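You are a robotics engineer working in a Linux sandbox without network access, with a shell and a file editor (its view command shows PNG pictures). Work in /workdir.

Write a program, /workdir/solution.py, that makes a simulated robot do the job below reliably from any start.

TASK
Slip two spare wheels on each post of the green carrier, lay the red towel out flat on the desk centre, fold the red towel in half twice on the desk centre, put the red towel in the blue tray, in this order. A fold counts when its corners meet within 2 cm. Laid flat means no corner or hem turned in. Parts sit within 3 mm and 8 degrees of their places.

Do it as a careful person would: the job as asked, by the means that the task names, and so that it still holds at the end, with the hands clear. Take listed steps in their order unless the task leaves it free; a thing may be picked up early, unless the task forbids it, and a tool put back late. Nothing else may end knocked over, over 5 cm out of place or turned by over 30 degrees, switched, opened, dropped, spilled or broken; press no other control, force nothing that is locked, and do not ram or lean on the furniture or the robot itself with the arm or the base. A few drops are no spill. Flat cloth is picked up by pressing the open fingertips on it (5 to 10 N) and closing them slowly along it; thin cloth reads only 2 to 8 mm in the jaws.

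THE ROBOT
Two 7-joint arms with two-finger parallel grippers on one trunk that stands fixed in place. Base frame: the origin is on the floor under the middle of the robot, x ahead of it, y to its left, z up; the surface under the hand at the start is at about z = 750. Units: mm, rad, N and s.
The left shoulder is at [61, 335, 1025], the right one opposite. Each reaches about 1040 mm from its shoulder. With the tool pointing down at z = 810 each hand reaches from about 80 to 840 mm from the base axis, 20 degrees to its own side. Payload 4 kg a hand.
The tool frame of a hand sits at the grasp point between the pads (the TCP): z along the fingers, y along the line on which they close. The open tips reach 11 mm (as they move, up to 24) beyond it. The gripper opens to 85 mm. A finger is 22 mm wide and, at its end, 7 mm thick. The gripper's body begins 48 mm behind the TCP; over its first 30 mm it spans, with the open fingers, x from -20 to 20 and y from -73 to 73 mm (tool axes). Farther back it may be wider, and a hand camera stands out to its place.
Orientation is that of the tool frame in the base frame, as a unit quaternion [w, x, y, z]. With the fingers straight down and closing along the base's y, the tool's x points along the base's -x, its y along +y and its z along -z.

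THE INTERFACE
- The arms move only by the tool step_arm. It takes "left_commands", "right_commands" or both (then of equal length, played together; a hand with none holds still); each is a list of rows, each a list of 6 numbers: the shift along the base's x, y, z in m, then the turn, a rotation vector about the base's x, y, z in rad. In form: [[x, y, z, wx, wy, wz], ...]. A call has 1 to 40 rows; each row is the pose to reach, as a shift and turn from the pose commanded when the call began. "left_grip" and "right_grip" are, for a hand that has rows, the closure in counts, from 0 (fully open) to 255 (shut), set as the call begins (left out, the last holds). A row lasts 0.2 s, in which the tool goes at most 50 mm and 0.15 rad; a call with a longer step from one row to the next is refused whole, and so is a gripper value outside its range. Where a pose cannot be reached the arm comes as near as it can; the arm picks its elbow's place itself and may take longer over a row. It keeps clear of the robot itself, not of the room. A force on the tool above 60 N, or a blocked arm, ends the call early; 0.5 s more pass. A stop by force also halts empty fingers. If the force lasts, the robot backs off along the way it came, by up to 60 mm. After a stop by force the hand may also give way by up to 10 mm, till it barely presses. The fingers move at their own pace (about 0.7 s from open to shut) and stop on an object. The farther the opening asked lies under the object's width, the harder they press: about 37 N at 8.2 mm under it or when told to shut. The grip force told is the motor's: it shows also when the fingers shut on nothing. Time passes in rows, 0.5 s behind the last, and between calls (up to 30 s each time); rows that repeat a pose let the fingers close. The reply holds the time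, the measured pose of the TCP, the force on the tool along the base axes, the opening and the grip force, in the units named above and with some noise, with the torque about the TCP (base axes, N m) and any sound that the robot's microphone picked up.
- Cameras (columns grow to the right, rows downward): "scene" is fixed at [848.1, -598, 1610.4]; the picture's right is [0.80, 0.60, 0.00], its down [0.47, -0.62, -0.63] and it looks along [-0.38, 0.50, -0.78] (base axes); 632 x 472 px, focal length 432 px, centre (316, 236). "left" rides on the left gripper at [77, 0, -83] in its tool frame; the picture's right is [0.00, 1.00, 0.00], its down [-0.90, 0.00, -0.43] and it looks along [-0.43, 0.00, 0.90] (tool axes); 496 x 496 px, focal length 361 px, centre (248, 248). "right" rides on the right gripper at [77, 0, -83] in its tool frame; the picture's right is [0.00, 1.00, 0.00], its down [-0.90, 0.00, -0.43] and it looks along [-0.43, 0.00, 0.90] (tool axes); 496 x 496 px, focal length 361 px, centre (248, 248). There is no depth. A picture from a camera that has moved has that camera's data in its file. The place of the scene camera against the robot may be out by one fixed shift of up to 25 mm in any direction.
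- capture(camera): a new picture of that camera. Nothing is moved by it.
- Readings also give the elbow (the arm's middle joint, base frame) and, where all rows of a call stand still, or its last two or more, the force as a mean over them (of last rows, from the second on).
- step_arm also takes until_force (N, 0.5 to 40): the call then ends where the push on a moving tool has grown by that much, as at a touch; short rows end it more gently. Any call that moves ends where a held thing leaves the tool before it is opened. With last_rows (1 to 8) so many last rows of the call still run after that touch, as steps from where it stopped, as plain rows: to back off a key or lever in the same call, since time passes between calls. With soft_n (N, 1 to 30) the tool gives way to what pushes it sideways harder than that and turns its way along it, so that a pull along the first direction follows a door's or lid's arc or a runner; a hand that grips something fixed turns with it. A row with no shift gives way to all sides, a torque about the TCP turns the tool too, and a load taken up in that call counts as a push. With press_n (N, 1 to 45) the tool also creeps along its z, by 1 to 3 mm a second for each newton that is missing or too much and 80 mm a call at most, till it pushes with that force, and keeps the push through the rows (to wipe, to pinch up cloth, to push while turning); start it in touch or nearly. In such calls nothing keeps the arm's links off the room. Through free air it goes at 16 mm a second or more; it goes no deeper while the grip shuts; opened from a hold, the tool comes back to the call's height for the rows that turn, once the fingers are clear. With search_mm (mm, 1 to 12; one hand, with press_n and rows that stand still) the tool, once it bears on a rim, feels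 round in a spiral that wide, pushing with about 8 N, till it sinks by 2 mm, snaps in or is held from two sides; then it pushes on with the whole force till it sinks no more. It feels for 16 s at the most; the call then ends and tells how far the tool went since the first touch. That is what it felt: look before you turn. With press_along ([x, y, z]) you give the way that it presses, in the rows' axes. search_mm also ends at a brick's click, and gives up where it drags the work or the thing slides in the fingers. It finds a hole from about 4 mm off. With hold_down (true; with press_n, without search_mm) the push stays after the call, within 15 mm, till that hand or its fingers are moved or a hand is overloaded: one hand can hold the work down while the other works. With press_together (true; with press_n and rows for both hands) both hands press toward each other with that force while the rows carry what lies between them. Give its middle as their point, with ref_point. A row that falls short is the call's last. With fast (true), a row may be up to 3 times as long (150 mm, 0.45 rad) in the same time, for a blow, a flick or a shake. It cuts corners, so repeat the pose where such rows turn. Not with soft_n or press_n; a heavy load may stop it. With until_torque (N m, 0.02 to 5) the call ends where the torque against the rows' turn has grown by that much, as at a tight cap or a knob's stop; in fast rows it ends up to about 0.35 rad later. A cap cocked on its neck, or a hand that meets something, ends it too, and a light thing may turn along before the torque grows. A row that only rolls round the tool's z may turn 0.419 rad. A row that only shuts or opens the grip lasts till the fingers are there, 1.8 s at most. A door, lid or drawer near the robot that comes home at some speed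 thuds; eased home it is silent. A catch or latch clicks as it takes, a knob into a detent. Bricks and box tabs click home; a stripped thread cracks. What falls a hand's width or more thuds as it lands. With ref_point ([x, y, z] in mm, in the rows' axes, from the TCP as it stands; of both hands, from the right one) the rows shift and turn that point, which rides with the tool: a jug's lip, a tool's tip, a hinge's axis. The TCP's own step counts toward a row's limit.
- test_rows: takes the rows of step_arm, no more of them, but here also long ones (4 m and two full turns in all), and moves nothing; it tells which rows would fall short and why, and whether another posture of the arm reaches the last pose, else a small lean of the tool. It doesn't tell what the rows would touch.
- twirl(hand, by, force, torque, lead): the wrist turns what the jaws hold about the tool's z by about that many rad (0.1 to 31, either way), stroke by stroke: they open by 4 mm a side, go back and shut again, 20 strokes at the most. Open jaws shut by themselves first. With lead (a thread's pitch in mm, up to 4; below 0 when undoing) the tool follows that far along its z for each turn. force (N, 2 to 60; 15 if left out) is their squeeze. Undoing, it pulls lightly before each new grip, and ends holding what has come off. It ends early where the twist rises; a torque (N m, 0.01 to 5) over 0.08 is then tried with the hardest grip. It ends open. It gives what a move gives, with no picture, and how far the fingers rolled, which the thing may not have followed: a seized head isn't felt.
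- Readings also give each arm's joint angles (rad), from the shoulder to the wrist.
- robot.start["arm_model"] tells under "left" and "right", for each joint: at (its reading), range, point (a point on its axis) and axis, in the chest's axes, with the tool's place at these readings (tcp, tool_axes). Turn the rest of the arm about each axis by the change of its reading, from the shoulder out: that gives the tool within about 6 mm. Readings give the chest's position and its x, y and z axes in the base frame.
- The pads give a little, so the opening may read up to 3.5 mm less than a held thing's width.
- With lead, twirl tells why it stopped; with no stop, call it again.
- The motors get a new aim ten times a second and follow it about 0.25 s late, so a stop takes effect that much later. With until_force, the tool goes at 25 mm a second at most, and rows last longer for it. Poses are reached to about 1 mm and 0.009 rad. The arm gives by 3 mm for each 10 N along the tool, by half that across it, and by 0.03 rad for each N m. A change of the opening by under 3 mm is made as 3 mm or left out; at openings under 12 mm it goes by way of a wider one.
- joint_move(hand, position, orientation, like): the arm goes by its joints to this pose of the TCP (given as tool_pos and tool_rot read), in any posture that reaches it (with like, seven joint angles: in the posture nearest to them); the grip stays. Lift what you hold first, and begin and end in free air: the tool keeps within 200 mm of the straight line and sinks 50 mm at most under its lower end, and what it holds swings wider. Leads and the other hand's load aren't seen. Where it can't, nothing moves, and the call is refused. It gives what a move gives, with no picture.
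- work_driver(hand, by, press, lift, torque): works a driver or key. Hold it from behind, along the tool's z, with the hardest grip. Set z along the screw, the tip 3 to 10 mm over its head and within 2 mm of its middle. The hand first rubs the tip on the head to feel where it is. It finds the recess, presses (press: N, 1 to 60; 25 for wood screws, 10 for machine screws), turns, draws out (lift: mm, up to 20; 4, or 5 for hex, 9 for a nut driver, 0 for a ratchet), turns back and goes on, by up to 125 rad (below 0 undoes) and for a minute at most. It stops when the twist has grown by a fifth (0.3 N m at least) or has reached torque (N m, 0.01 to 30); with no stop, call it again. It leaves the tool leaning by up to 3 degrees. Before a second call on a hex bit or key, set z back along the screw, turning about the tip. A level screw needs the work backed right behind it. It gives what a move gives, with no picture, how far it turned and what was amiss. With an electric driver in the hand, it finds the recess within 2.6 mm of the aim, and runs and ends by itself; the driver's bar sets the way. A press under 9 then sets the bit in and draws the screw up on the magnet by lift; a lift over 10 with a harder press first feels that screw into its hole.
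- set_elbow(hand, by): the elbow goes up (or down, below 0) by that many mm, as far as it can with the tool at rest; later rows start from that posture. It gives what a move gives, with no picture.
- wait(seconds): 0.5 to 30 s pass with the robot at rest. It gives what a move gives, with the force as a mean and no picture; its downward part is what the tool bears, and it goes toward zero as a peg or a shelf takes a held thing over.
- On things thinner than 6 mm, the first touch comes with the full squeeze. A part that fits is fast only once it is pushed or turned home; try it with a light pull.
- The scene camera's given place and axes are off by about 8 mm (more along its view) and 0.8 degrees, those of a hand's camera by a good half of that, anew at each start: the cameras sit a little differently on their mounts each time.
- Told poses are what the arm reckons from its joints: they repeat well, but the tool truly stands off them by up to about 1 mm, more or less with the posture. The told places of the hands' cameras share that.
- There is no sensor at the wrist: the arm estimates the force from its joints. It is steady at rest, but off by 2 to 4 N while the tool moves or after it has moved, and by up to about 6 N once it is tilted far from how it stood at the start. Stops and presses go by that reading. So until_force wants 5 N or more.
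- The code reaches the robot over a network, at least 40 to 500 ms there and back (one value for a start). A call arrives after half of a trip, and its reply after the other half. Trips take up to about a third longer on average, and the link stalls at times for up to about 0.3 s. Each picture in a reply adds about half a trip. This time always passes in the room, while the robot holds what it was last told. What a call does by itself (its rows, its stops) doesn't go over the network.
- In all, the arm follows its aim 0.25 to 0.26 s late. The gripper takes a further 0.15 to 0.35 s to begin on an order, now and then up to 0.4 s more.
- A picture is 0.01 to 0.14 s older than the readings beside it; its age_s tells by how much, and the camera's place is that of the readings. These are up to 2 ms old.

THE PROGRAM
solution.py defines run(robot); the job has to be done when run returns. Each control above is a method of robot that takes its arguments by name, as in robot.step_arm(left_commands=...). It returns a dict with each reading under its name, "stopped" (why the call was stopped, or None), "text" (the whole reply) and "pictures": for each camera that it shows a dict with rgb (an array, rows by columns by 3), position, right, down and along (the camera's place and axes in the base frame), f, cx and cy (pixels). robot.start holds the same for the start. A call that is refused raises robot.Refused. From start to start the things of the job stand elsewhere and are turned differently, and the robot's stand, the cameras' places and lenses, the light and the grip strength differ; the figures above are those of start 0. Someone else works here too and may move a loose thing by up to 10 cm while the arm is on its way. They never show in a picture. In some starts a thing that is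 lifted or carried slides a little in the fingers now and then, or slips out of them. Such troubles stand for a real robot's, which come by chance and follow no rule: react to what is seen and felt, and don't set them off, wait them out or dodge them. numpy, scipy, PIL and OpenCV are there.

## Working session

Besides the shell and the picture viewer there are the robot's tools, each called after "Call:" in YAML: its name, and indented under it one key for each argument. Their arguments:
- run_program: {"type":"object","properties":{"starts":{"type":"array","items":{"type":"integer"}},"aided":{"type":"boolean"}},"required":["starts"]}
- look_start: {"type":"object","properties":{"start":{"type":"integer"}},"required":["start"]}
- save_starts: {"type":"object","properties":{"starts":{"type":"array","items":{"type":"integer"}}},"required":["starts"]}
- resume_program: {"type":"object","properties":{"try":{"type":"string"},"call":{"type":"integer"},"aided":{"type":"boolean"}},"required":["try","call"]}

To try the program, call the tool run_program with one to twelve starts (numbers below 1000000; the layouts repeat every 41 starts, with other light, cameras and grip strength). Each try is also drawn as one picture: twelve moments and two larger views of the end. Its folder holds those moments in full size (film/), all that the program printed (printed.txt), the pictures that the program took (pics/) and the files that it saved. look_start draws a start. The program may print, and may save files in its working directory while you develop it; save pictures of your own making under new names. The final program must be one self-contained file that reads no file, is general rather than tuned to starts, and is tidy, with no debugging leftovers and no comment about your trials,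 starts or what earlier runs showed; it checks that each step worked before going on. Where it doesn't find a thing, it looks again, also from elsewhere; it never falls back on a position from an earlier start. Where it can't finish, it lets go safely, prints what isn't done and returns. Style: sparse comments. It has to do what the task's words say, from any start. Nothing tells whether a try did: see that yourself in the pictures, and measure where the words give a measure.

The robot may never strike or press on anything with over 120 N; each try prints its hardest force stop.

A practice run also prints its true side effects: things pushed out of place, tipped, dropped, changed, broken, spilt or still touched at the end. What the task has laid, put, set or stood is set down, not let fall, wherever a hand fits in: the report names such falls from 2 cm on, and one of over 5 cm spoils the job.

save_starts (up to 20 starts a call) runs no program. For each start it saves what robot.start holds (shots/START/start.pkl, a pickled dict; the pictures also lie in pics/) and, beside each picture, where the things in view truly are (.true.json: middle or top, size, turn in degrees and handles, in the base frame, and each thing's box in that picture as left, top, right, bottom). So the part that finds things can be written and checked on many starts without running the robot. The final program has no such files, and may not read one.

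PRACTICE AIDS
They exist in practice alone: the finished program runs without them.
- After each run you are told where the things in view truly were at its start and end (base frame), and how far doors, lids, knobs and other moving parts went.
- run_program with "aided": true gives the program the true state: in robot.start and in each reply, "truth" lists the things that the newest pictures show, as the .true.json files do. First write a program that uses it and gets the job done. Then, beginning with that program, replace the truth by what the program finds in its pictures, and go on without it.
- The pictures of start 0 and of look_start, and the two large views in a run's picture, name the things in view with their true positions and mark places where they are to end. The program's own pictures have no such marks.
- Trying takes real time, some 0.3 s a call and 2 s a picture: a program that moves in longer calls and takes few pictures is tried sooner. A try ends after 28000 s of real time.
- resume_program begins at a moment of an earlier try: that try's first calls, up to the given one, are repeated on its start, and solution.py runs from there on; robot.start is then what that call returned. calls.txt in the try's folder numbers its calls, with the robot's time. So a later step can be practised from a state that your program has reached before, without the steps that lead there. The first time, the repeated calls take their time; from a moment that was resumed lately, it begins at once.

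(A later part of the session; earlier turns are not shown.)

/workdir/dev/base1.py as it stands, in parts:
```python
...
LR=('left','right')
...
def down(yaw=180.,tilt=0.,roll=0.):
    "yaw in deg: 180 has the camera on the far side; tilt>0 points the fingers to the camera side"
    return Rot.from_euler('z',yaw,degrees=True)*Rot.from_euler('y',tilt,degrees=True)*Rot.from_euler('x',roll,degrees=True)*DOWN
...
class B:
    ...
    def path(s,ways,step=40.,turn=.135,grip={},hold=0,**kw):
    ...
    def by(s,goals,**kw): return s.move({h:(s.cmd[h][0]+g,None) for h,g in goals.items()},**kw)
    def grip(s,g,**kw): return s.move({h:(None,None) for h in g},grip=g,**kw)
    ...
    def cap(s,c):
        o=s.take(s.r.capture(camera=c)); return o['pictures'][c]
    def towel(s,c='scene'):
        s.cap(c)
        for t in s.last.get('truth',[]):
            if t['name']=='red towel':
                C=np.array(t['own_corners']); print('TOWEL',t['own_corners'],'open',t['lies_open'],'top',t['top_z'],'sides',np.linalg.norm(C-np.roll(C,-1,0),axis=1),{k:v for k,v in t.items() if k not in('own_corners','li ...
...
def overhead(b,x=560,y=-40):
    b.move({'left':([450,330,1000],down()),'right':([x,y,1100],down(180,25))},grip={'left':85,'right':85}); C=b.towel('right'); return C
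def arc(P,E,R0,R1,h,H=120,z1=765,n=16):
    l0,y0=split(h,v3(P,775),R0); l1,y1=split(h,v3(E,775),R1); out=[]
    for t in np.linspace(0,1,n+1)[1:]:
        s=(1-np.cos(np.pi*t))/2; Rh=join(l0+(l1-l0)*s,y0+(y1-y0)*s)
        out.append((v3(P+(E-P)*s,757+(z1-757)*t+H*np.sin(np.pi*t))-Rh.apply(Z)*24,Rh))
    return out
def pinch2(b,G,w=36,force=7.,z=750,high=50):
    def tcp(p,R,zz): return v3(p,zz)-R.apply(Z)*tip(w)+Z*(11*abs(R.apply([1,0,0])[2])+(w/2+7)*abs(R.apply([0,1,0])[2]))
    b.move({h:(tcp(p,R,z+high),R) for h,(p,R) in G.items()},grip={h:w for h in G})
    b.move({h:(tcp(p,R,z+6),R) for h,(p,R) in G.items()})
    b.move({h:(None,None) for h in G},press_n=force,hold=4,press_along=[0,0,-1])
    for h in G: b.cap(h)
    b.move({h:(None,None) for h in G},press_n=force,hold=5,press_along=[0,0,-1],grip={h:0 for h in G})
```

```bash
cd /workdir && ls && ls dev runs && cat dev/base1.py && echo ------- && cat dev/e5.py
```

```text
dev
pics
runs
shots
solution.py
start0
v
dev:
base0.py
base1.py
e1.py
e2.py
e3.py
e4.py
e5.py
m.py
sheet.py

runs:
002_start1
004_start0
005_start2
006_start2
007_start2
008_start2
009_start2
010_start2
011_start2
012_start2
import time, pickle
import numpy as np, cv2
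from scipy.spatial.transform import Rotation as Rot, Slerp
np.set_printoptions(precision=1,suppress=True,linewidth=200)
Z=np.array([0,0,1.])
LR=('left','right')
SH={'left':np.array([61,335,1025.]),'right':np.array([61,-335,1025.])}
DOWN=Rot.from_quat([0,1,0,0])
def v3(p,z): return np.array([p[0],p[1],z],float)
def unit(v): v=np.asarray(v,float); return v/np.linalg.norm(v)
def down(yaw=180.,tilt=0.,roll=0.):
    "yaw in deg: 180 has the camera on the far side; tilt>0 points the fingers to the camera side"
    return Rot.from_euler('z',yaw,degrees=True)*Rot.from_euler('y',tilt,degrees=True)*Rot.from_euler('x',roll,degrees=True)*DOWN
def split(h,p,R):
    z=R.apply(Z); ax=np.cross(-Z,z); n=np.linalg.norm(ax)
    lean=ax/n*np.arctan2(n,-z[2]) if n>1e-9 else np.zeros(3)
    yaw=(Rot.from_rotvec(-lean)*R*DOWN.inv()).as_rotvec()[2]
    w=p-310*z-SH[h]; a=np.arctan2(w[1],w[0])
    return lean,a+(yaw-a)%(2*np.pi)
def join(lean,yaw): return Rot.from_rotvec(lean)*Rot.from_rotvec(Z*yaw)*DOWN
def reach(h,p,R): return np.linalg.norm(np.array(p)-310*R.apply(Z)-SH[h])
def counts(w): return int(np.clip(round(np.interp(w,[0,45.6,85.2],[228,120,0])),0,255)) if w>0 else 255
class B:
    def __init__(s,robot):
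        s.r=robot; s.last=dict(robot.start); s.cmd={}
        for h in LR: s.sync(h)
    def sync(s,h): s.cmd[h]=(s.pos(h),s.rot(h))
    def take(s,o):
        s.last.update(o); return o
    def pos(s,h): return np.array(s.last[h+'_tool_pos'],float)
    def rot(s,h):
        q=s.last[h+'_tool_rot']; return Rot.from_quat([q[1],q[2],q[3],q[0]])
    def path(s,ways,step=40.,turn=.135,grip={},hold=0,**kw):
        "ways: hand -> list of (pos, rot); the lists are of equal length"
        rows={h:[] for h in ways}; at={h:s.cmd[h] for h in ways}
        for i in range(len(next(iter(ways.values())))):
            D={}; n=1
            for h in ways:
                p,R=ways[h][i]; p0,R0=at[h]
                p=p0 if p is None else np.array(p,float); R=R0 if R is None else R
                l0,y0=split(h,p0,R0); l1,y1=split(h,p,R)
                if abs(y1-y0)>5.7: y1-=np.sign(y1-y0)*2*np.pi
                D[h]=(p-p0,l0,l1-l0,y0,y1-y0); n=max(n,int(np.ceil(np.linalg.norm(p-p0)/step-1e-6)),int(np.ceil((np.linalg.norm(l1-l0)+abs(y1-y0))/turn-1e-6)))
            for h,(d,l0,dl,y0,dy) in D.items():
                p0,R0=at[h]
                rows[h]+=[(p0+d*k/n,join(l0+dl*k/n,y0+dy*k/n)) for k in range(1,n+1)]; at[h]=rows[h][-1]
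        for h in ways: rows[h]+=[rows[h][-1]]*hold
        while len(rows[h]):
            a={}; n=min(40,len(rows[h]))
            for g in ways:
                p0,R0=s.cmd[g]
                while max(np.linalg.norm((R*R0.inv()).as_rotvec()) for p,R in rows[g][:n])>2.9: n-=1
            for g in ways:
                p0,R0=s.cmd[g]
                a[g+'_commands']=[[*map(float,(p-p0)/1000),*map(float,(R*R0.inv()).as_rotvec())] for p,R in rows[g][:n]]
                if g in grip: a[g+'_grip']=counts(grip[g])
                s.cmd[g]=rows[g][n-1]; rows[g]=rows[g][n:]
            t=time.time()
            o=s.take(s.r.step_arm(**a,**kw))
            err=max(np.linalg.norm(s.pos(g)-s.cmd[g][0]) for g in ways)
            print('move %.0fs clk %.1f err %.1f'%(time.time()-t,o['clock'],err),(o['stopped'] or '')[:110],*[(g[0],o[g+'_tool_pos'],o[g+'_ft_force'],o[g+'_width']) for g in ways])
            if err>6 and 'press_n' not in kw and not o['stopped']: print('   SHORT',[l for l in o['text'].split('\n') if not l.startswith(('left_','right_','chest','clock'))],[(o[g+'_joint angles'],o[g+'_elbow']) for g in ways])
            if o['stopped'] or 'press_n' in kw or err>6:
                for g in ways: s.sync(g)
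                if o['stopped']: break
        return o
    def move(s,goals,**kw): return s.path({h:[g] for h,g in goals.items()},**kw)
    def by(s,goals,**kw): return s.move({h:(s.cmd[h][0]+g,None) for h,g in goals.items()},**kw)
    def grip(s,g,**kw): return s.move({h:(None,None) for h in g},grip=g,**kw)
    def jm(s,h,p,R):
        p=np.array(p,float); w=p-310*R.apply(Z)-SH[h]; a=np.arctan2(w[1],w[0]); sg=-1 if h=='left' else 1
        like=[sg*a,.6,0,1.4,0,1.2,sg*-(split(h,p,R)[1]-a-np.pi)]
        q=R.as_quat(); o=s.take(s.r.joint_move(hand=h,position=list(map(float,p)),orientation=[float(q[i]) for i in (3,0,1,2)],like=list(map(float,like)))); s.sync(h)
        print('jm',h,o['clock'],o[h+'_tool_pos'],o[h+'_joint angles'],np.round(like,2).tolist(),o['stopped']); return o
    def cap(s,c):
        o=s.take(s.r.capture(camera=c)); return o['pictures'][c]
    def towel(s,c='scene'):
        s.cap(c)
        for t in s.last.get('truth',[]):
            if t['name']=='red towel':
                C=np.array(t['own_corners']); print('TOWEL',t['own_corners'],'open',t['lies_open'],'top',t['top_z'],'sides',np.linalg.norm(C-np.roll(C,-1,0),axis=1),{k:v for k,v in t.items() if k not in('own_corners','lies_open','top_z','name','box','corners')}); return C
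def tip(w): return np.interp(w,[0,20,45,65,85],[24,23.5,21,17,11])
def pinch(b,G,w=36,force=7.,z=750,high=90):
    "G: hand -> (xy, R)"
    def tcp(p,R,zz): return v3(p,zz)-R.apply(Z)*tip(w)+Z*11*abs(R.apply([1,0,0])[2])
    b.move({h:(tcp(p,R,z+high),R) for h,(p,R) in G.items()},grip={h:w for h in G})
    b.move({h:(tcp(p,R,z+8),R) for h,(p,R) in G.items()})
    b.move({h:(None,None) for h in G},press_n=force,hold=4,press_along=[0,0,-1])
    b.move({h:(None,None) for h in G},press_n=force,hold=5,press_along=[0,0,-1],grip={h:0 for h in G})
def lean(R,dx=0,dy=0):
    "turn R so that the fingers point dx degrees toward +x and dy degrees toward +y"
    return Rot.from_rotvec(np.radians([dy,-dx,0]))*R
def overhead(b,x=560,y=-40):
    b.move({'left':([450,330,1000],down()),'right':([x,y,1100],down(180,25))},grip={'left':85,'right':85}); C=b.towel('right'); return C
def arc(P,E,R0,R1,h,H=120,z1=765,n=16):
    l0,y0=split(h,v3(P,775),R0); l1,y1=split(h,v3(E,775),R1); out=[]
    for t in np.linspace(0,1,n+1)[1:]:
        s=(1-np.cos(np.pi*t))/2; Rh=join(l0+(l1-l0)*s,y0+(y1-y0)*s)
        out.append((v3(P+(E-P)*s,757+(z1-757)*t+H*np.sin(np.pi*t))-Rh.apply(Z)*24,Rh))
    return out
def pinch2(b,G,w=36,force=7.,z=750,high=50):
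    def tcp(p,R,zz): return v3(p,zz)-R.apply(Z)*tip(w)+Z*(11*abs(R.apply([1,0,0])[2])+(w/2+7)*abs(R.apply([0,1,0])[2]))
    b.move({h:(tcp(p,R,z+high),R) for h,(p,R) in G.items()},grip={h:w for h in G})
    b.move({h:(tcp(p,R,z+6),R) for h,(p,R) in G.items()})
    b.move({h:(None,None) for h in G},press_n=force,hold=4,press_along=[0,0,-1])
    for h in G: b.cap(h)
    b.move({h:(None,None) for h in G},press_n=force,hold=5,press_along=[0,0,-1],grip={h:0 for h in G})
-------
def run(robot):
    b=B(robot)
    C=b.towel('right')
    x1=(C[0][0]+C[3][0])/2; y1=(C[0][1]+C[3][1])/2; x2=(C[1][0]+C[2][0])/2; y2=(C[1][1]+C[2][1])/2
    R={'left':down(180,38,-12),'right':down(180,15,-12)}
    print([R[h].apply(Z) for h in LR])
    if R['left'].apply(Z)[1]>0: R={'left':down(180,38,12),'right':down(180,15,12)}
    P={'left':np.array([x1-160,y1-16]),'right':np.array([x1-16,y1-16])}
    pinch2(b,{h:(P[h],R[h]) for h in LR},w=44,high=60)
    b.towel('left'); b.cap('right')
    R1={'left':down(180,38),'right':down(180,10)}
    E={'left':np.array([x2-160,y2+25]),'right':np.array([x2-16,y2+25])}
    A={h:arc(P[h],E[h],R[h],R1[h],h,H=90,z1=772) for h in LR}
    b.path({h:A[h][:10] for h in LR},step=30); C=b.towel('left'); b.cap('right')
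    y2=(C[1][1]+C[2][1])/2
    E={'left':np.array([x2-160,y2+20]),'right':np.array([x2-16,y2+20])}
    A={h:arc(P[h],E[h],R[h],R1[h],h,H=90,z1=772) for h in LR}
    b.path({h:A[h][10:] for h in LR},step=30); b.towel('right'); b.cap('left')
    b.grip({'left':30,'right':30})
    b.by({h:[0,0,60] for h in LR})
    C=overhead(b,520)
```

Call:
resume_program:
  try: "runs/012_start2"
  call: 50
  aided: true

```text
start 2: the program ran to its end; ended at 105 s after 19 calls; force stops 0; side effects: none; picture: runs/013_start2/film.png
truly, at the start (base frame, mm): green wheel carrier middle [679.0, -324.0, 789.0], turned -80.0 degrees; white-rimmed spare wheel middle [535.0, -349.0, 768.0], turned 3.0 degrees; white-rimmed spare wheel middle [528.0, -427.0, 768.0], turned 77.0 degrees; white-rimmed spare wheel middle [598.0, -295.0, 768.0], turned -80.0 degrees; white-rimmed spare wheel middle [612.0, -378.0, 768.0], turned -80.0 degrees; red towel middle [638.0, 28.0, 769.0], its own corners [[626.0, 72.0, 753.0], [529.0, -14.0, 759.0], [742.0, -64.0, 753.0], [630.0, 166.0, 753.0]], 29% lying open; desk centre top [665.0, -40.0, 750.0], turned -90.0 degrees; pit tray top [595.0, 316.0, 754.0], turned -91.0 degrees; small plywood board middle [605.0, -337.0, 753.0], turned -80.0 degrees
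truly, at the end (base frame, mm): green wheel carrier middle [679.0, -324.0, 789.0], turned -80.0 degrees; white-rimmed spare wheel middle [535.0, -349.0, 768.0], turned 3.0 degrees; white-rimmed spare wheel middle [528.0, -427.0, 768.0], turned 77.0 degrees; white-rimmed spare wheel middle [598.0, -295.0, 768.0], turned -80.0 degrees; white-rimmed spare wheel middle [612.0, -378.0, 768.0], turned -80.0 degrees; red towel middle [618.0, -77.0, 762.0], its own corners [[715.0, -142.0, 766.0], [722.0, -150.0, 762.0], [718.0, -149.0, 753.0], [613.0, 39.0, 753.0]], 31% lying open; desk centre top [665.0, -40.0, 750.0], turned -90.0 degrees; pit tray top [595.0, 316.0, 754.0], turned -91.0 degrees; blue tray middle [595.0, 316.0, 765.0], turned -91.0 degrees; small screwdriver middle [835.0, 314.0, 758.0], turned 7.0 degrees; 3 mm silver hex key middle [812.0, 359.0, 751.0], turned -10.0 degrees
truly, parts that move: right suspension arm turns from 0 (shut) to 22 (open) degrees: -0 at the start, -0 to -0 on the way, -0 at the end
can: row 9 (row 9: joint 4 at its end (1 is at the shoulder); short by 10.0 mm and 0.017 rad)', "left joints allow a turn about the tool's z of: [5.585, -4.712]", "right joints allow a turn about the tool's z of: [2.269, -3.665]"] [([0.784, 0.611, 0.353, 2.222, 0.162, -0.347, -0.665], [235.9, 163.1, 1368.1]), ([0.719, 1.403, -0.239, 0.042, 0.567, 1.628, -0.728], [375.9, -61.0, 1095.9])]
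move 3s clk 85.2 err 1.7  ('l', [539.1, 95.0, 783.6], [-1.4, 0.3, 0.5], 43.9) ('r', [689.2, 93.6, 784.4], [-1.3, 0.0, -0.5], 43.6)
move 2s clk 86.1 err 3.2  ('l', [539.1, 94.6, 780.6], [-1.2, 0.1, 0.3], 43.9) ('r', [689.1, 92.4, 784.5], [-1.6, 0.4, -0.7], 43.6)
move 11s clk 89.9 err 2.0  ('l', [539.6, 93.2, 779.7], [-2.9, 0.6, 7.2], 3.2) ('r', [688.6, 94.3, 784.6], [-3.1, 1.5, 6.9], 2.9)
TOWEL [[703.0, 88.0, 757.0], [721.0, -158.0, 764.0], [716.0, -156.0, 753.0], [701.0, 111.0, 756.0]] open 0.49 top 772.0 sides [246.8  12.2 267.4  23.1] {'centre': [621.0, -29.0, 756.0]}
move 15s clk 94.7 err 8.5  ('l', [539.3, -66.8, 865.3], [-2.3, 0.5, 0.4], 2.9) ('r', [692.8, -71.2, 864.8], [-2.0, 1.2, -1.2], 2.9)
   SHORT ["left joints allow a turn about the tool's z of: [4.887, -3.142]", "right joints allow a turn about the tool's z of: [0.175, -3.665]"] [([1.37, 0.799, 0.74, 1.738, -0.133, 0.278, -0.791], [126.9, 33.2, 1315.0]), ([0.702, 0.995, 0.63, 0.974, -0.419, 1.138, -0.216], [335.9, -106.1, 1250.8])]
TOWEL [[706.0, -73.0, 835.0], [721.0, -157.0, 764.0], [717.0, -156.0, 753.0], [623.0, 71.0, 754.0]] open 0.36 top 852.0 sides [111.   11.7 245.7 184.9] {'centre': [618.0, -65.0, 770.0]}
move 7s clk 97.2 err 1.7  ('l', [540.9, -137.0, 792.4], [-1.9, 1.4, 4.1], 2.9) ('r', [695.6, -136.1, 796.0], [0.0, -0.1, -0.3], 2.5)
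TOWEL [[708.0, -136.0, 766.0], [722.0, -156.0, 762.0], [717.0, -155.0, 753.0], [609.0, 26.0, 753.0]] open 0.3 top 786.0 sides [ 24.7  10.3 210.8 190.3] {'centre': [616.0, -86.0, 762.0]}
move 6s clk 99.8 err 1.6  ('l', [540.1, -138.1, 790.8], [-2.9, 1.2, 0.5], 32.8) ('r', [695.6, -136.1, 795.8], [-0.2, -0.2, -0.6], 32.4)
move 2s clk 100.9 err 1.1  ('l', [539.4, -137.2, 851.0], [-2.1, -0.8, 0.4], 32.8) ('r', [695.5, -135.9, 856.2], [-0.6, 0.4, -1.2], 32.4)
move 3s clk 104.3 err 1.0  ('l', [449.5, 329.1, 999.8], [0.6, -0.8, 0.2], 84.2) ('r', [520.5, -39.7, 1099.8], [-2.5, 0.2, -1.4], 85.0)
TOWEL [[715.0, -142.0, 766.0], [722.0, -150.0, 762.0], [718.0, -149.0, 753.0], [613.0, 39.0, 753.0]] open 0.31 top 792.0 sides [ 11.4   9.9 215.3 208.2] {'centre': [618.0, -77.0, 762.0]}
```

```bash
cd /workdir && cat runs/013_start2/printed.txt | head -30 && ls runs/013_start2/pics && cat dev/m.py && python dev/m.py v/a.png 4 0.9 runs/013_start2/pics/*.png
```

```text
TOWEL [[711.0, 105.0, 759.0], [717.0, -168.0, 764.0], [713.0, -167.0, 753.0], [713.0, 107.0, 753.0]] open 0.52 top 767.0 sides [273.1  11.7 274.    6.6] {'centre': [623.0, -34.0, 756.0]}
[array([ 0.6,  0.2, -0.8]), array([ 0.3,  0.2, -0.9])]
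move 2s clk 83.2 err 9.9  ('l', [539.5, 94.7, 837.8], [-2.4, -0.2, -0.5], 43.9) ('r', [685.0, 89.5, 845.1], [-3.6, 0.5, -2.0], 43.6)
   SHORT ['right hand out of reach, approached as far as the arm can: row 9 (row 9: joint 4 at its end (1 is at the shoulder); short by 10.0 mm and 0.017 rad)', "left joints allow a turn about the tool's z of: [5.585, -4.712]", "right joints allow a turn about the tool's z of: [2.269, -3.665]"] [([0.784, 0.611, 0.353, 2.222, 0.162, -0.347, -0.665], [235.9, 163.1, 1368.1]), ([0.719, 1.403, -0.239, 0.042, 0.567, 1.628, -0.728], [375.9, -61.0, 1095.9])]
move 3s clk 85.2 err 1.7  ('l', [539.1, 95.0, 783.6], [-1.4, 0.3, 0.5], 43.9) ('r', [689.2, 93.6, 784.4], [-1.3, 0.0, -0.5], 43.6)
move 2s clk 86.1 err 3.2  ('l', [539.1, 94.6, 780.6], [-1.2, 0.1, 0.3], 43.9) ('r', [689.1, 92.4, 784.5], [-1.6, 0.4, -0.7], 43.6)
move 11s clk 89.9 err 2.0  ('l', [539.6, 93.2, 779.7], [-2.9, 0.6, 7.2], 3.2) ('r', [688.6, 94.3, 784.6], [-3.1, 1.5, 6.9], 2.9)
TOWEL [[703.0, 88.0, 757.0], [721.0, -158.0, 764.0], [716.0, -156.0, 753.0], [701.0, 111.0, 756.0]] open 0.49 top 772.0 sides [246.8  12.2 267.4  23.1] {'centre': [621.0, -29.0, 756.0]}
move 15s clk 94.7 err 8.5  ('l', [539.3, -66.8, 865.3], [-2.3, 0.5, 0.4], 2.9) ('r', [692.8, -71.2, 864.8], [-2.0, 1.2, -1.2], 2.9)
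   SHORT ["left joints allow a turn about the tool's z of: [4.887, -3.142]", "right joints allow a turn about the tool's z of: [0.175, -3.665]"] [([1.37, 0.799, 0.74, 1.738, -0.133, 0.278, -0.791], [126.9, 33.2, 1315.0]), ([0.702, 0.995, 0.63, 0.974, -0.419, 1.138, -0.216], [335.9, -106.1, 1250.8])]
TOWEL [[706.0, -73.0, 835.0], [721.0, -157.0, 764.0], [717.0, -156.0, 753.0], [623.0, 71.0, 754.0]] open 0.36 top 852.0 sides [111.   11.7 245.7 184.9] {'centre': [618.0, -65.0, 770.0]}
move 7s clk 97.2 err 1.7  ('l', [540.9, -137.0, 792.4], [-1.9, 1.4, 4.1], 2.9) ('r', [695.6, -136.1, 796.0], [0.0, -0.1, -0.3], 2.5)
TOWEL [[708.0, -136.0, 766.0], [722.0, -156.0, 762.0], [717.0, -155.0, 753.0], [609.0, 26.0, 753.0]] open 0.3 top 786.0 sides [ 24.7  10.3 210.8 190.3] {'centre': [616.0, -86.0, 762.0]}
move 6s clk 99.8 err 1.6  ('l', [540.1, -138.1, 790.8], [-2.9, 1.2, 0.5], 32.8) ('r', [695.6, -136.1, 795.8], [-0.2, -0.2, -0.6], 32.4)
move 2s clk 100.9 err 1.1  ('l', [539.4, -137.2, 851.0], [-2.1, -0.8, 0.4], 32.8) ('r', [695.5, -135.9, 856.2], [-0.6, 0.4, -1.2], 32.4)
move 3s clk 104.3 err 1.0  ('l', [449.5, 329.1, 999.8], [0.6, -0.8, 0.2], 84.2) ('r', [520.5, -39.7, 1099.8], [-2.5, 0.2, -1.4], 85.0)
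TOWEL [[715.0, -142.0, 766.0], [722.0, -150.0, 762.0], [718.0, -149.0, 753.0], [613.0, 39.0, 753.0]] open 0.31 top 792.0 sides [ 11.4   9.9 215.3 208.2] {'centre': [618.0, -77.0, 762.0]}
067_right.json
067_right.png
068_right.json
068_right.png
073_left.json
073_left.png
074_right.json
074_right.png
077_left.json
077_left.png
078_right.json
078_right.png
080_left.json
080_left.png
081_right.json
081_right.png
084_right.json
084_right.png
085_left.json
085_left.png
090_right.json
090_right.png
import sys,cv2,numpy as np,glob,os
# m.py out cols scale files...
out,cols,sc=sys.argv[1],int(sys.argv[2]),float(sys.argv[3])
ims=[]
for f in sys.argv[4:]:
    im=cv2.imread(f); im=cv2.resize(im,None,fx=sc,fy=sc,interpolation=cv2.INTER_AREA if sc<1 else cv2.INTER_CUBIC)
    cv2.putText(im,os.path.basename(f)[:-4],(3,14),0,0.5,(0,0,0),3); cv2.putText(im,os.path.basename(f)[:-4],(3,14),0,0.5,(0,255,255),1); ims.append(im)
H=max(i.shape[0] for i in ims); W=max(i.shape[1] for i in ims)
ims=[cv2.copyMakeBorder(i,0,H-i.shape[0],0,W-i.shape[1],0) for i in ims]
while len(ims)%cols: ims.append(ims[0]*0)
cv2.imwrite(out,np.vstack([np.hstack(ims[i:i+cols]) for i in range(0,len(ims),cols)]))
```

View /workdir/v/a.png

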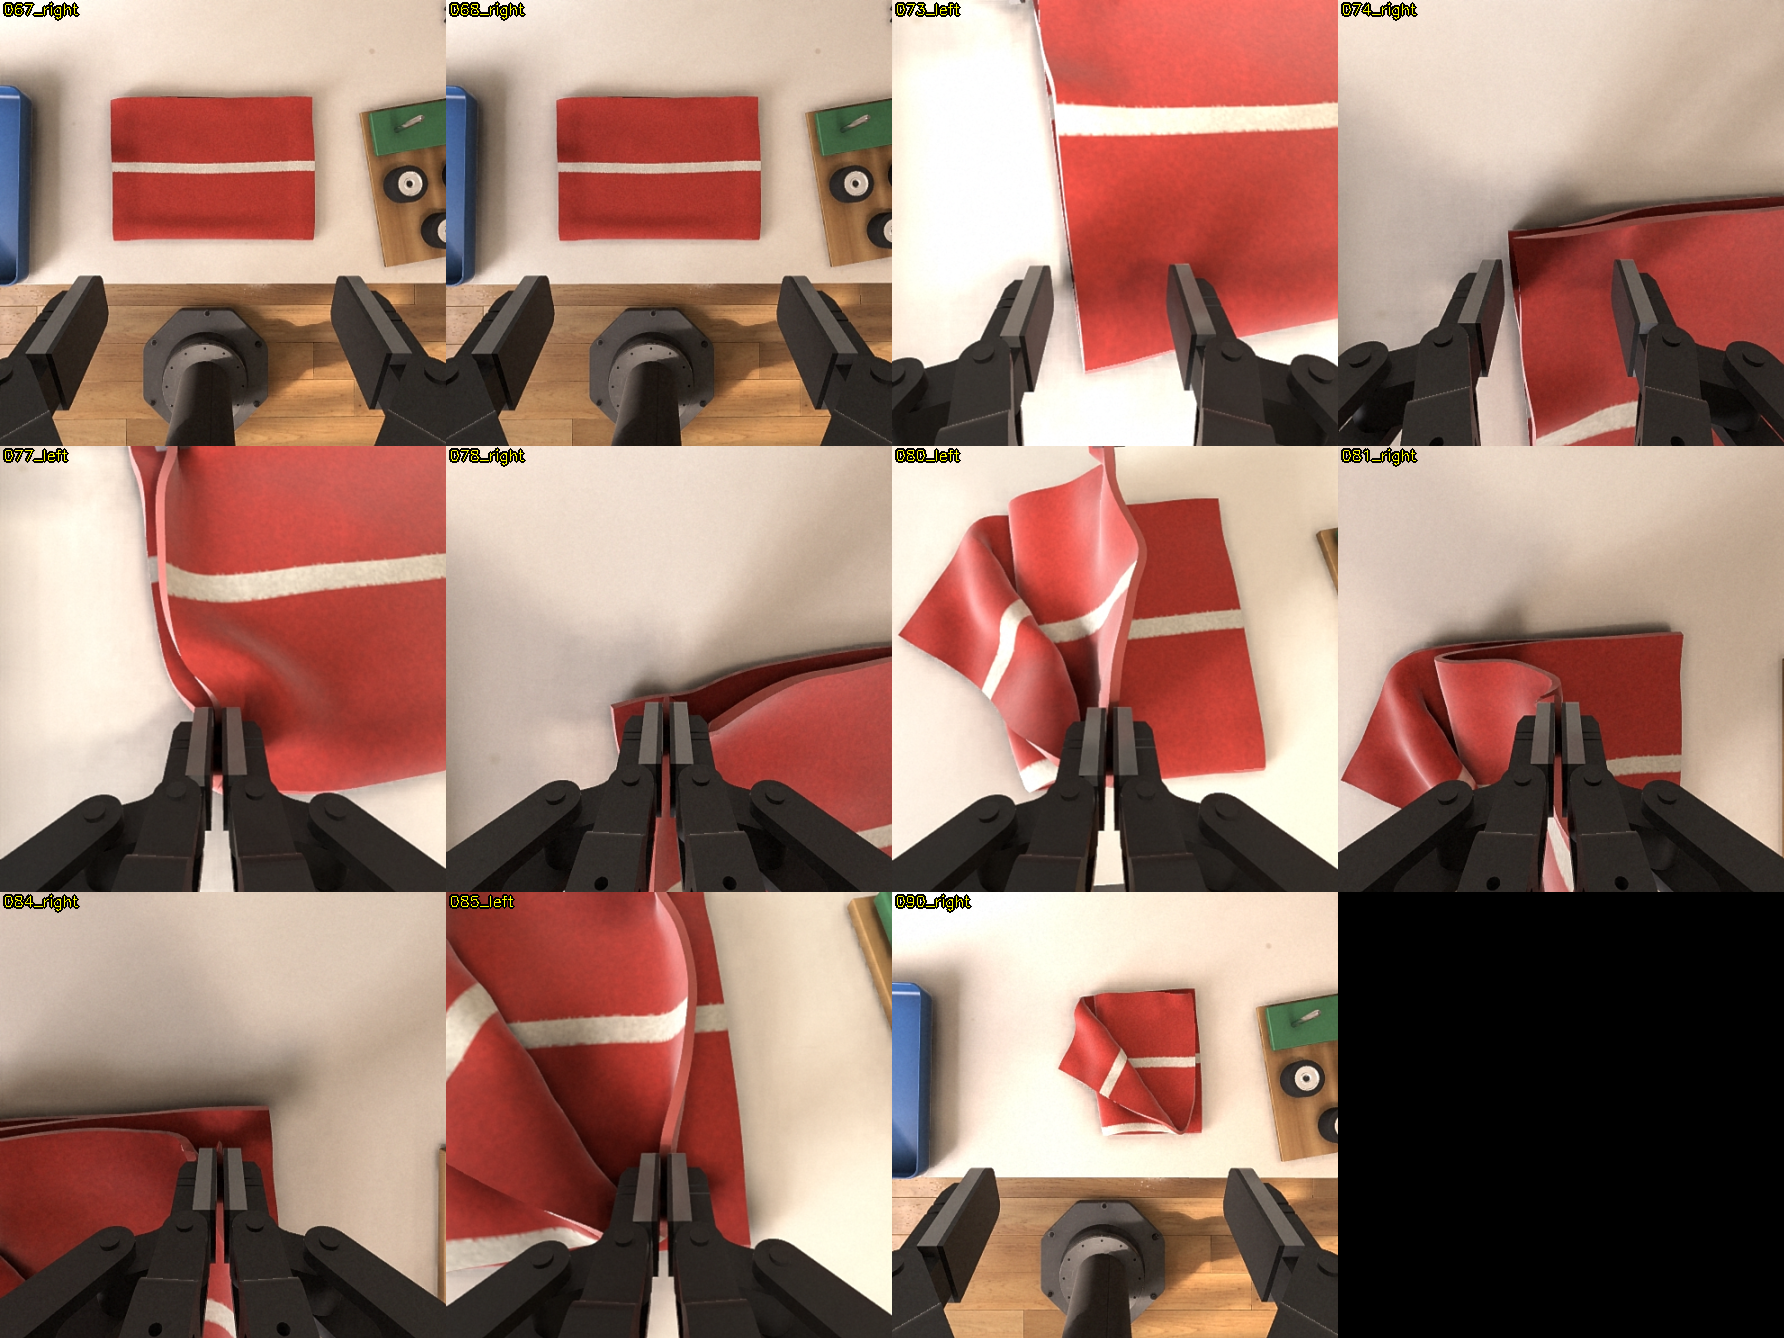

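```bash
cd /workdir && cat > dev/e6.py <<'EOF'
def run(robot):
    b=B(robot)
    C=b.towel('right')
    x1=(C[0][0]+C[3][0])/2; y1=(C[0][1]+C[3][1])/2; x2=(C[1][0]+C[2][0])/2; y2=(C[1][1]+C[2][1])/2
    R={'left':down(180,38),'right':down(180,20)}
    w=32; ins=26
    P={'left':np.array([x1-160,y1-ins]),'right':np.array([x1-10,y1-ins])}
    pinch2(b,{h:(P[h],R[h]) for h in LR},w=w,high=50)
    b.towel('left'); b.cap('right')
    R1={'left':down(180,38),'right':down(180,12)}
    E={'left':np.array([x2-160,y2+25]),'right':np.array([x2-10,y2+25])}
    A={h:arc(P[h],E[h],R[h],R1[h],h,H=80,z1=772) for h in LR}
    b.path({h:A[h][:10] for h in LR},step=30); C=b.towel('left'); b.cap('right')
    y2=(C[1][1]+C[2][1])/2
    E={'left':np.array([x2-160,y2+30]),'right':np.array([x2-10,y2+30])}
    A={h:arc(P[h],E[h],R[h],R1[h],h,H=80,z1=772) for h in LR}
    b.path({h:A[h][10:] for h in LR},step=30); b.towel('right'); b.cap('left')
    b.grip({'left':40,'right':40}); b.towel('right'); b.cap('left')
    b.by({h:[0,0,60] for h in LR})
    C=overhead(b,520)
EOF
cat dev/base1.py dev/e6.py > solution.py
```

```text
(no output)
```

Call:
resume_program:
  try: "runs/012_start2"
  call: 50
  aided: true

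```text
start 2: the program ran to its end; ended at 104 s after 21 calls; force stops 0; side effects: none; picture: runs/014_start2/film.png
truly, at the start (base frame, mm): green wheel carrier middle [679.0, -324.0, 789.0], turned -80.0 degrees; white-rimmed spare wheel middle [535.0, -349.0, 768.0], turned 3.0 degrees; white-rimmed spare wheel middle [528.0, -427.0, 768.0], turned 77.0 degrees; white-rimmed spare wheel middle [598.0, -295.0, 768.0], turned -80.0 degrees; white-rimmed spare wheel middle [612.0, -378.0, 768.0], turned -80.0 degrees; red towel middle [638.0, 28.0, 769.0], its own corners [[626.0, 72.0, 753.0], [529.0, -14.0, 759.0], [742.0, -64.0, 753.0], [630.0, 166.0, 753.0]], 29% lying open; desk centre top [665.0, -40.0, 750.0], turned -90.0 degrees; pit tray top [595.0, 316.0, 754.0], turned -91.0 degrees; small plywood board middle [605.0, -337.0, 753.0], turned -80.0 degrees
truly, at the end (base frame, mm): green wheel carrier middle [679.0, -324.0, 789.0], turned -80.0 degrees; white-rimmed spare wheel middle [535.0, -349.0, 768.0], turned 3.0 degrees; white-rimmed spare wheel middle [528.0, -427.0, 768.0], turned 77.0 degrees; white-rimmed spare wheel middle [598.0, -295.0, 768.0], turned -80.0 degrees; white-rimmed spare wheel middle [612.0, -378.0, 768.0], turned -80.0 degrees; red towel middle [625.0, -80.0, 763.0], its own corners [[706.0, -168.0, 769.0], [726.0, -139.0, 763.0], [721.0, -141.0, 753.0], [706.0, -82.0, 770.0]], 28% lying open; desk centre top [665.0, -40.0, 750.0], turned -90.0 degrees; pit tray top [595.0, 316.0, 754.0], turned -91.0 degrees; blue tray middle [595.0, 316.0, 765.0], turned -91.0 degrees; small screwdriver middle [835.0, 314.0, 758.0], turned 7.0 degrees; 3 mm silver hex key middle [812.0, 359.0, 751.0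], turned -10.0 degrees
truly, parts that move: right suspension arm turns from 0 (shut) to 22 (open) degrees: -0 at the start, -0 to -0 on the way, -0 at the end

TOWEL [[717.0, 89.0, 756.0], [730.0, -139.0, 764.0], [725.0, -142.0, 753.0], [717.0, 93.0, 752.0]] open 0.45 top 776.0 sides [228.5  12.4 235.1   5.7] {'centre': [627.0, -21.0, 756.0]}
move 16s clk 92.8 err 8.9  ('l', [537.7, -74.8, 854.9], [1.9, 0.6, 1.3], 5.0) ('r', [695.4, -74.5, 855.1], [-4.3, 0.2, -0.5], 4.3)
   SHORT ["left joints allow a turn about the tool's z of: [4.887, -2.967]", "right joints allow a turn about the tool's z of: [2.967, -4.014]"] [([1.283, 0.796, 0.543, 1.674, 0.408, 0.374, -1.309], [151.8, 40.9, 1316.9]), ([0.255, 0.944, -0.401, 1.082, 0.531, 0.991, -0.721], [390.1, -249.9, 1274.0])]
TOWEL [[716.0, -73.0, 824.0], [731.0, -139.0, 764.0], [726.0, -142.0, 753.0], [703.0, -68.0, 811.0]] open 0.27 top 841.0 sides [90.4 12.4 96.8 19.1] {'centre': [624.0, -74.0, 778.0]}
move 7s clk 95.3 err 5.9  ('l', [541.2, -111.6, 796.6], [2.5, 1.1, 8.0], 5.0) ('r', [700.3, -111.2, 797.2], [-4.4, 1.1, 0.7], 4.0)
TOWEL [[719.0, -109.0, 765.0], [731.0, -139.0, 763.0], [726.0, -142.0, 753.0], [705.0, -100.0, 767.0]] open 0.25 top 805.0 sides [32.4 11.6 49.  16.8] {'centre': [626.0, -86.0, 763.0]}
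move 8s clk 98.3 err 8.0  ('l', [541.7, -112.6, 798.5], [-1.3, 0.8, 1.8], 40.3) ('r', [699.3, -111.3, 796.9], [-0.2, 1.7, -1.0], 41.0)
   SHORT ["left joints allow a turn about the tool's z of: [5.061, -2.967]", "right joints allow a turn about the tool's z of: [3.142, -4.014]"] [([1.309, 0.96, 0.545, 1.578, 0.433, 0.344, -1.449], [156.1, -3.1, 1264.0]), ([0.182, 1.012, -0.398, 1.134, 0.532, 0.897, -0.675], [411.0, -270.9, 1249.9])]
TOWEL [[711.0, -108.0, 787.0], [726.0, -138.0, 763.0], [721.0, -141.0, 753.0], [704.0, -79.0, 770.0]] open 0.26 top 803.0 sides [41.2 11.6 66.5 34.3] {'centre': [625.0, -77.0, 764.0]}
move 3s clk 100.1 err 8.4  ('l', [539.4, -109.7, 851.0], [-2.5, -0.2, 0.0], 40.3) ('r', [702.7, -111.5, 857.5], [-1.3, 1.2, -1.2], 41.0)
   SHORT ["left joints allow a turn about the tool's z of: [4.887, -2.967]", "right joints allow a turn about the tool's z of: [2.967, -4.014]"] [([1.278, 0.845, 0.496, 1.56, 0.428, 0.457, -1.363], [156.9, 28.9, 1301.9]), ([0.178, 0.946, -0.419, 1.065, 0.492, 1.026, -0.627], [395.0, -275.9, 1273.1])]
move 2s clk 103.2 err 1.2  ('l', [450.1, 330.5, 1001.1], [0.7, -0.2, -1.3], 85.0) ('r', [519.5, -40.3, 1099.4], [-1.9, 0.7, -2.6], 85.0)
TOWEL [[706.0, -168.0, 769.0], [726.0, -139.0, 763.0], [721.0, -141.0, 753.0], [706.0, -82.0, 770.0]] open 0.28 top 806.0 sides [35.7 11.4 63.2 86. ] {'centre': [625.0, -80.0, 763.0]}
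```

```bash
cd /workdir && cat runs/014_start2/printed.txt | head -8 && python dev/m.py v/a.png 4 0.9 $(ls runs/014_start2/pics/*.png | tail -11)
```

```text
TOWEL [[711.0, 105.0, 759.0], [717.0, -168.0, 764.0], [713.0, -167.0, 753.0], [713.0, 107.0, 753.0]] open 0.52 top 767.0 sides [273.1  11.7 274.    6.6] {'centre': [623.0, -34.0, 756.0]}
move 3s clk 82.9 err 0.6  ('l', [538.2, 79.9, 823.9], [-1.9, 0.1, 0.4], 34.9) ('r', [694.2, 79.6, 825.1], [-3.8, 0.0, -1.5], 34.6)
move 2s clk 83.9 err 2.1  ('l', [539.3, 80.3, 781.1], [-3.1, -0.4, 4.2], 34.9) ('r', [695.0, 80.3, 782.7], [-2.2, 0.7, 0.9], 34.6)
move 7s clk 85.7 err 1.1  ('l', [539.2, 80.3, 780.6], [-3.0, 0.2, 6.7], 34.9) ('r', [695.3, 80.2, 781.2], [-3.5, 0.5, 6.4], 34.6)
move 16s clk 89.5 err 2.2  ('l', [540.6, 80.8, 781.7], [-0.6, 0.7, 6.8], 5.8) ('r', [694.6, 81.5, 782.8], [-4.6, -0.3, 7.4], 6.5)
TOWEL [[717.0, 89.0, 756.0], [730.0, -139.0, 764.0], [725.0, -142.0, 753.0], [717.0, 93.0, 752.0]] open 0.45 top 776.0 sides [228.5  12.4 235.1   5.7] {'centre': [627.0, -21.0, 756.0]}
move 16s clk 92.8 err 8.9  ('l', [537.7, -74.8, 854.9], [1.9, 0.6, 1.3], 5.0) ('r', [695.4, -74.5, 855.1], [-4.3, 0.2, -0.5], 4.3)
   SHORT ["left joints allow a turn about the tool's z of: [4.887, -2.967]", "right joints allow a turn about the tool's z of: [2.967, -4.014]"] [([1.283, 0.796, 0.543, 1.674, 0.408, 0.374, -1.309], [151.8, 40.9, 1316.9]), ([0.255, 0.944, -0.401, 1.082, 0.531, 0.991, -0.721], [390.1, -249.9, 1274.0])]
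```

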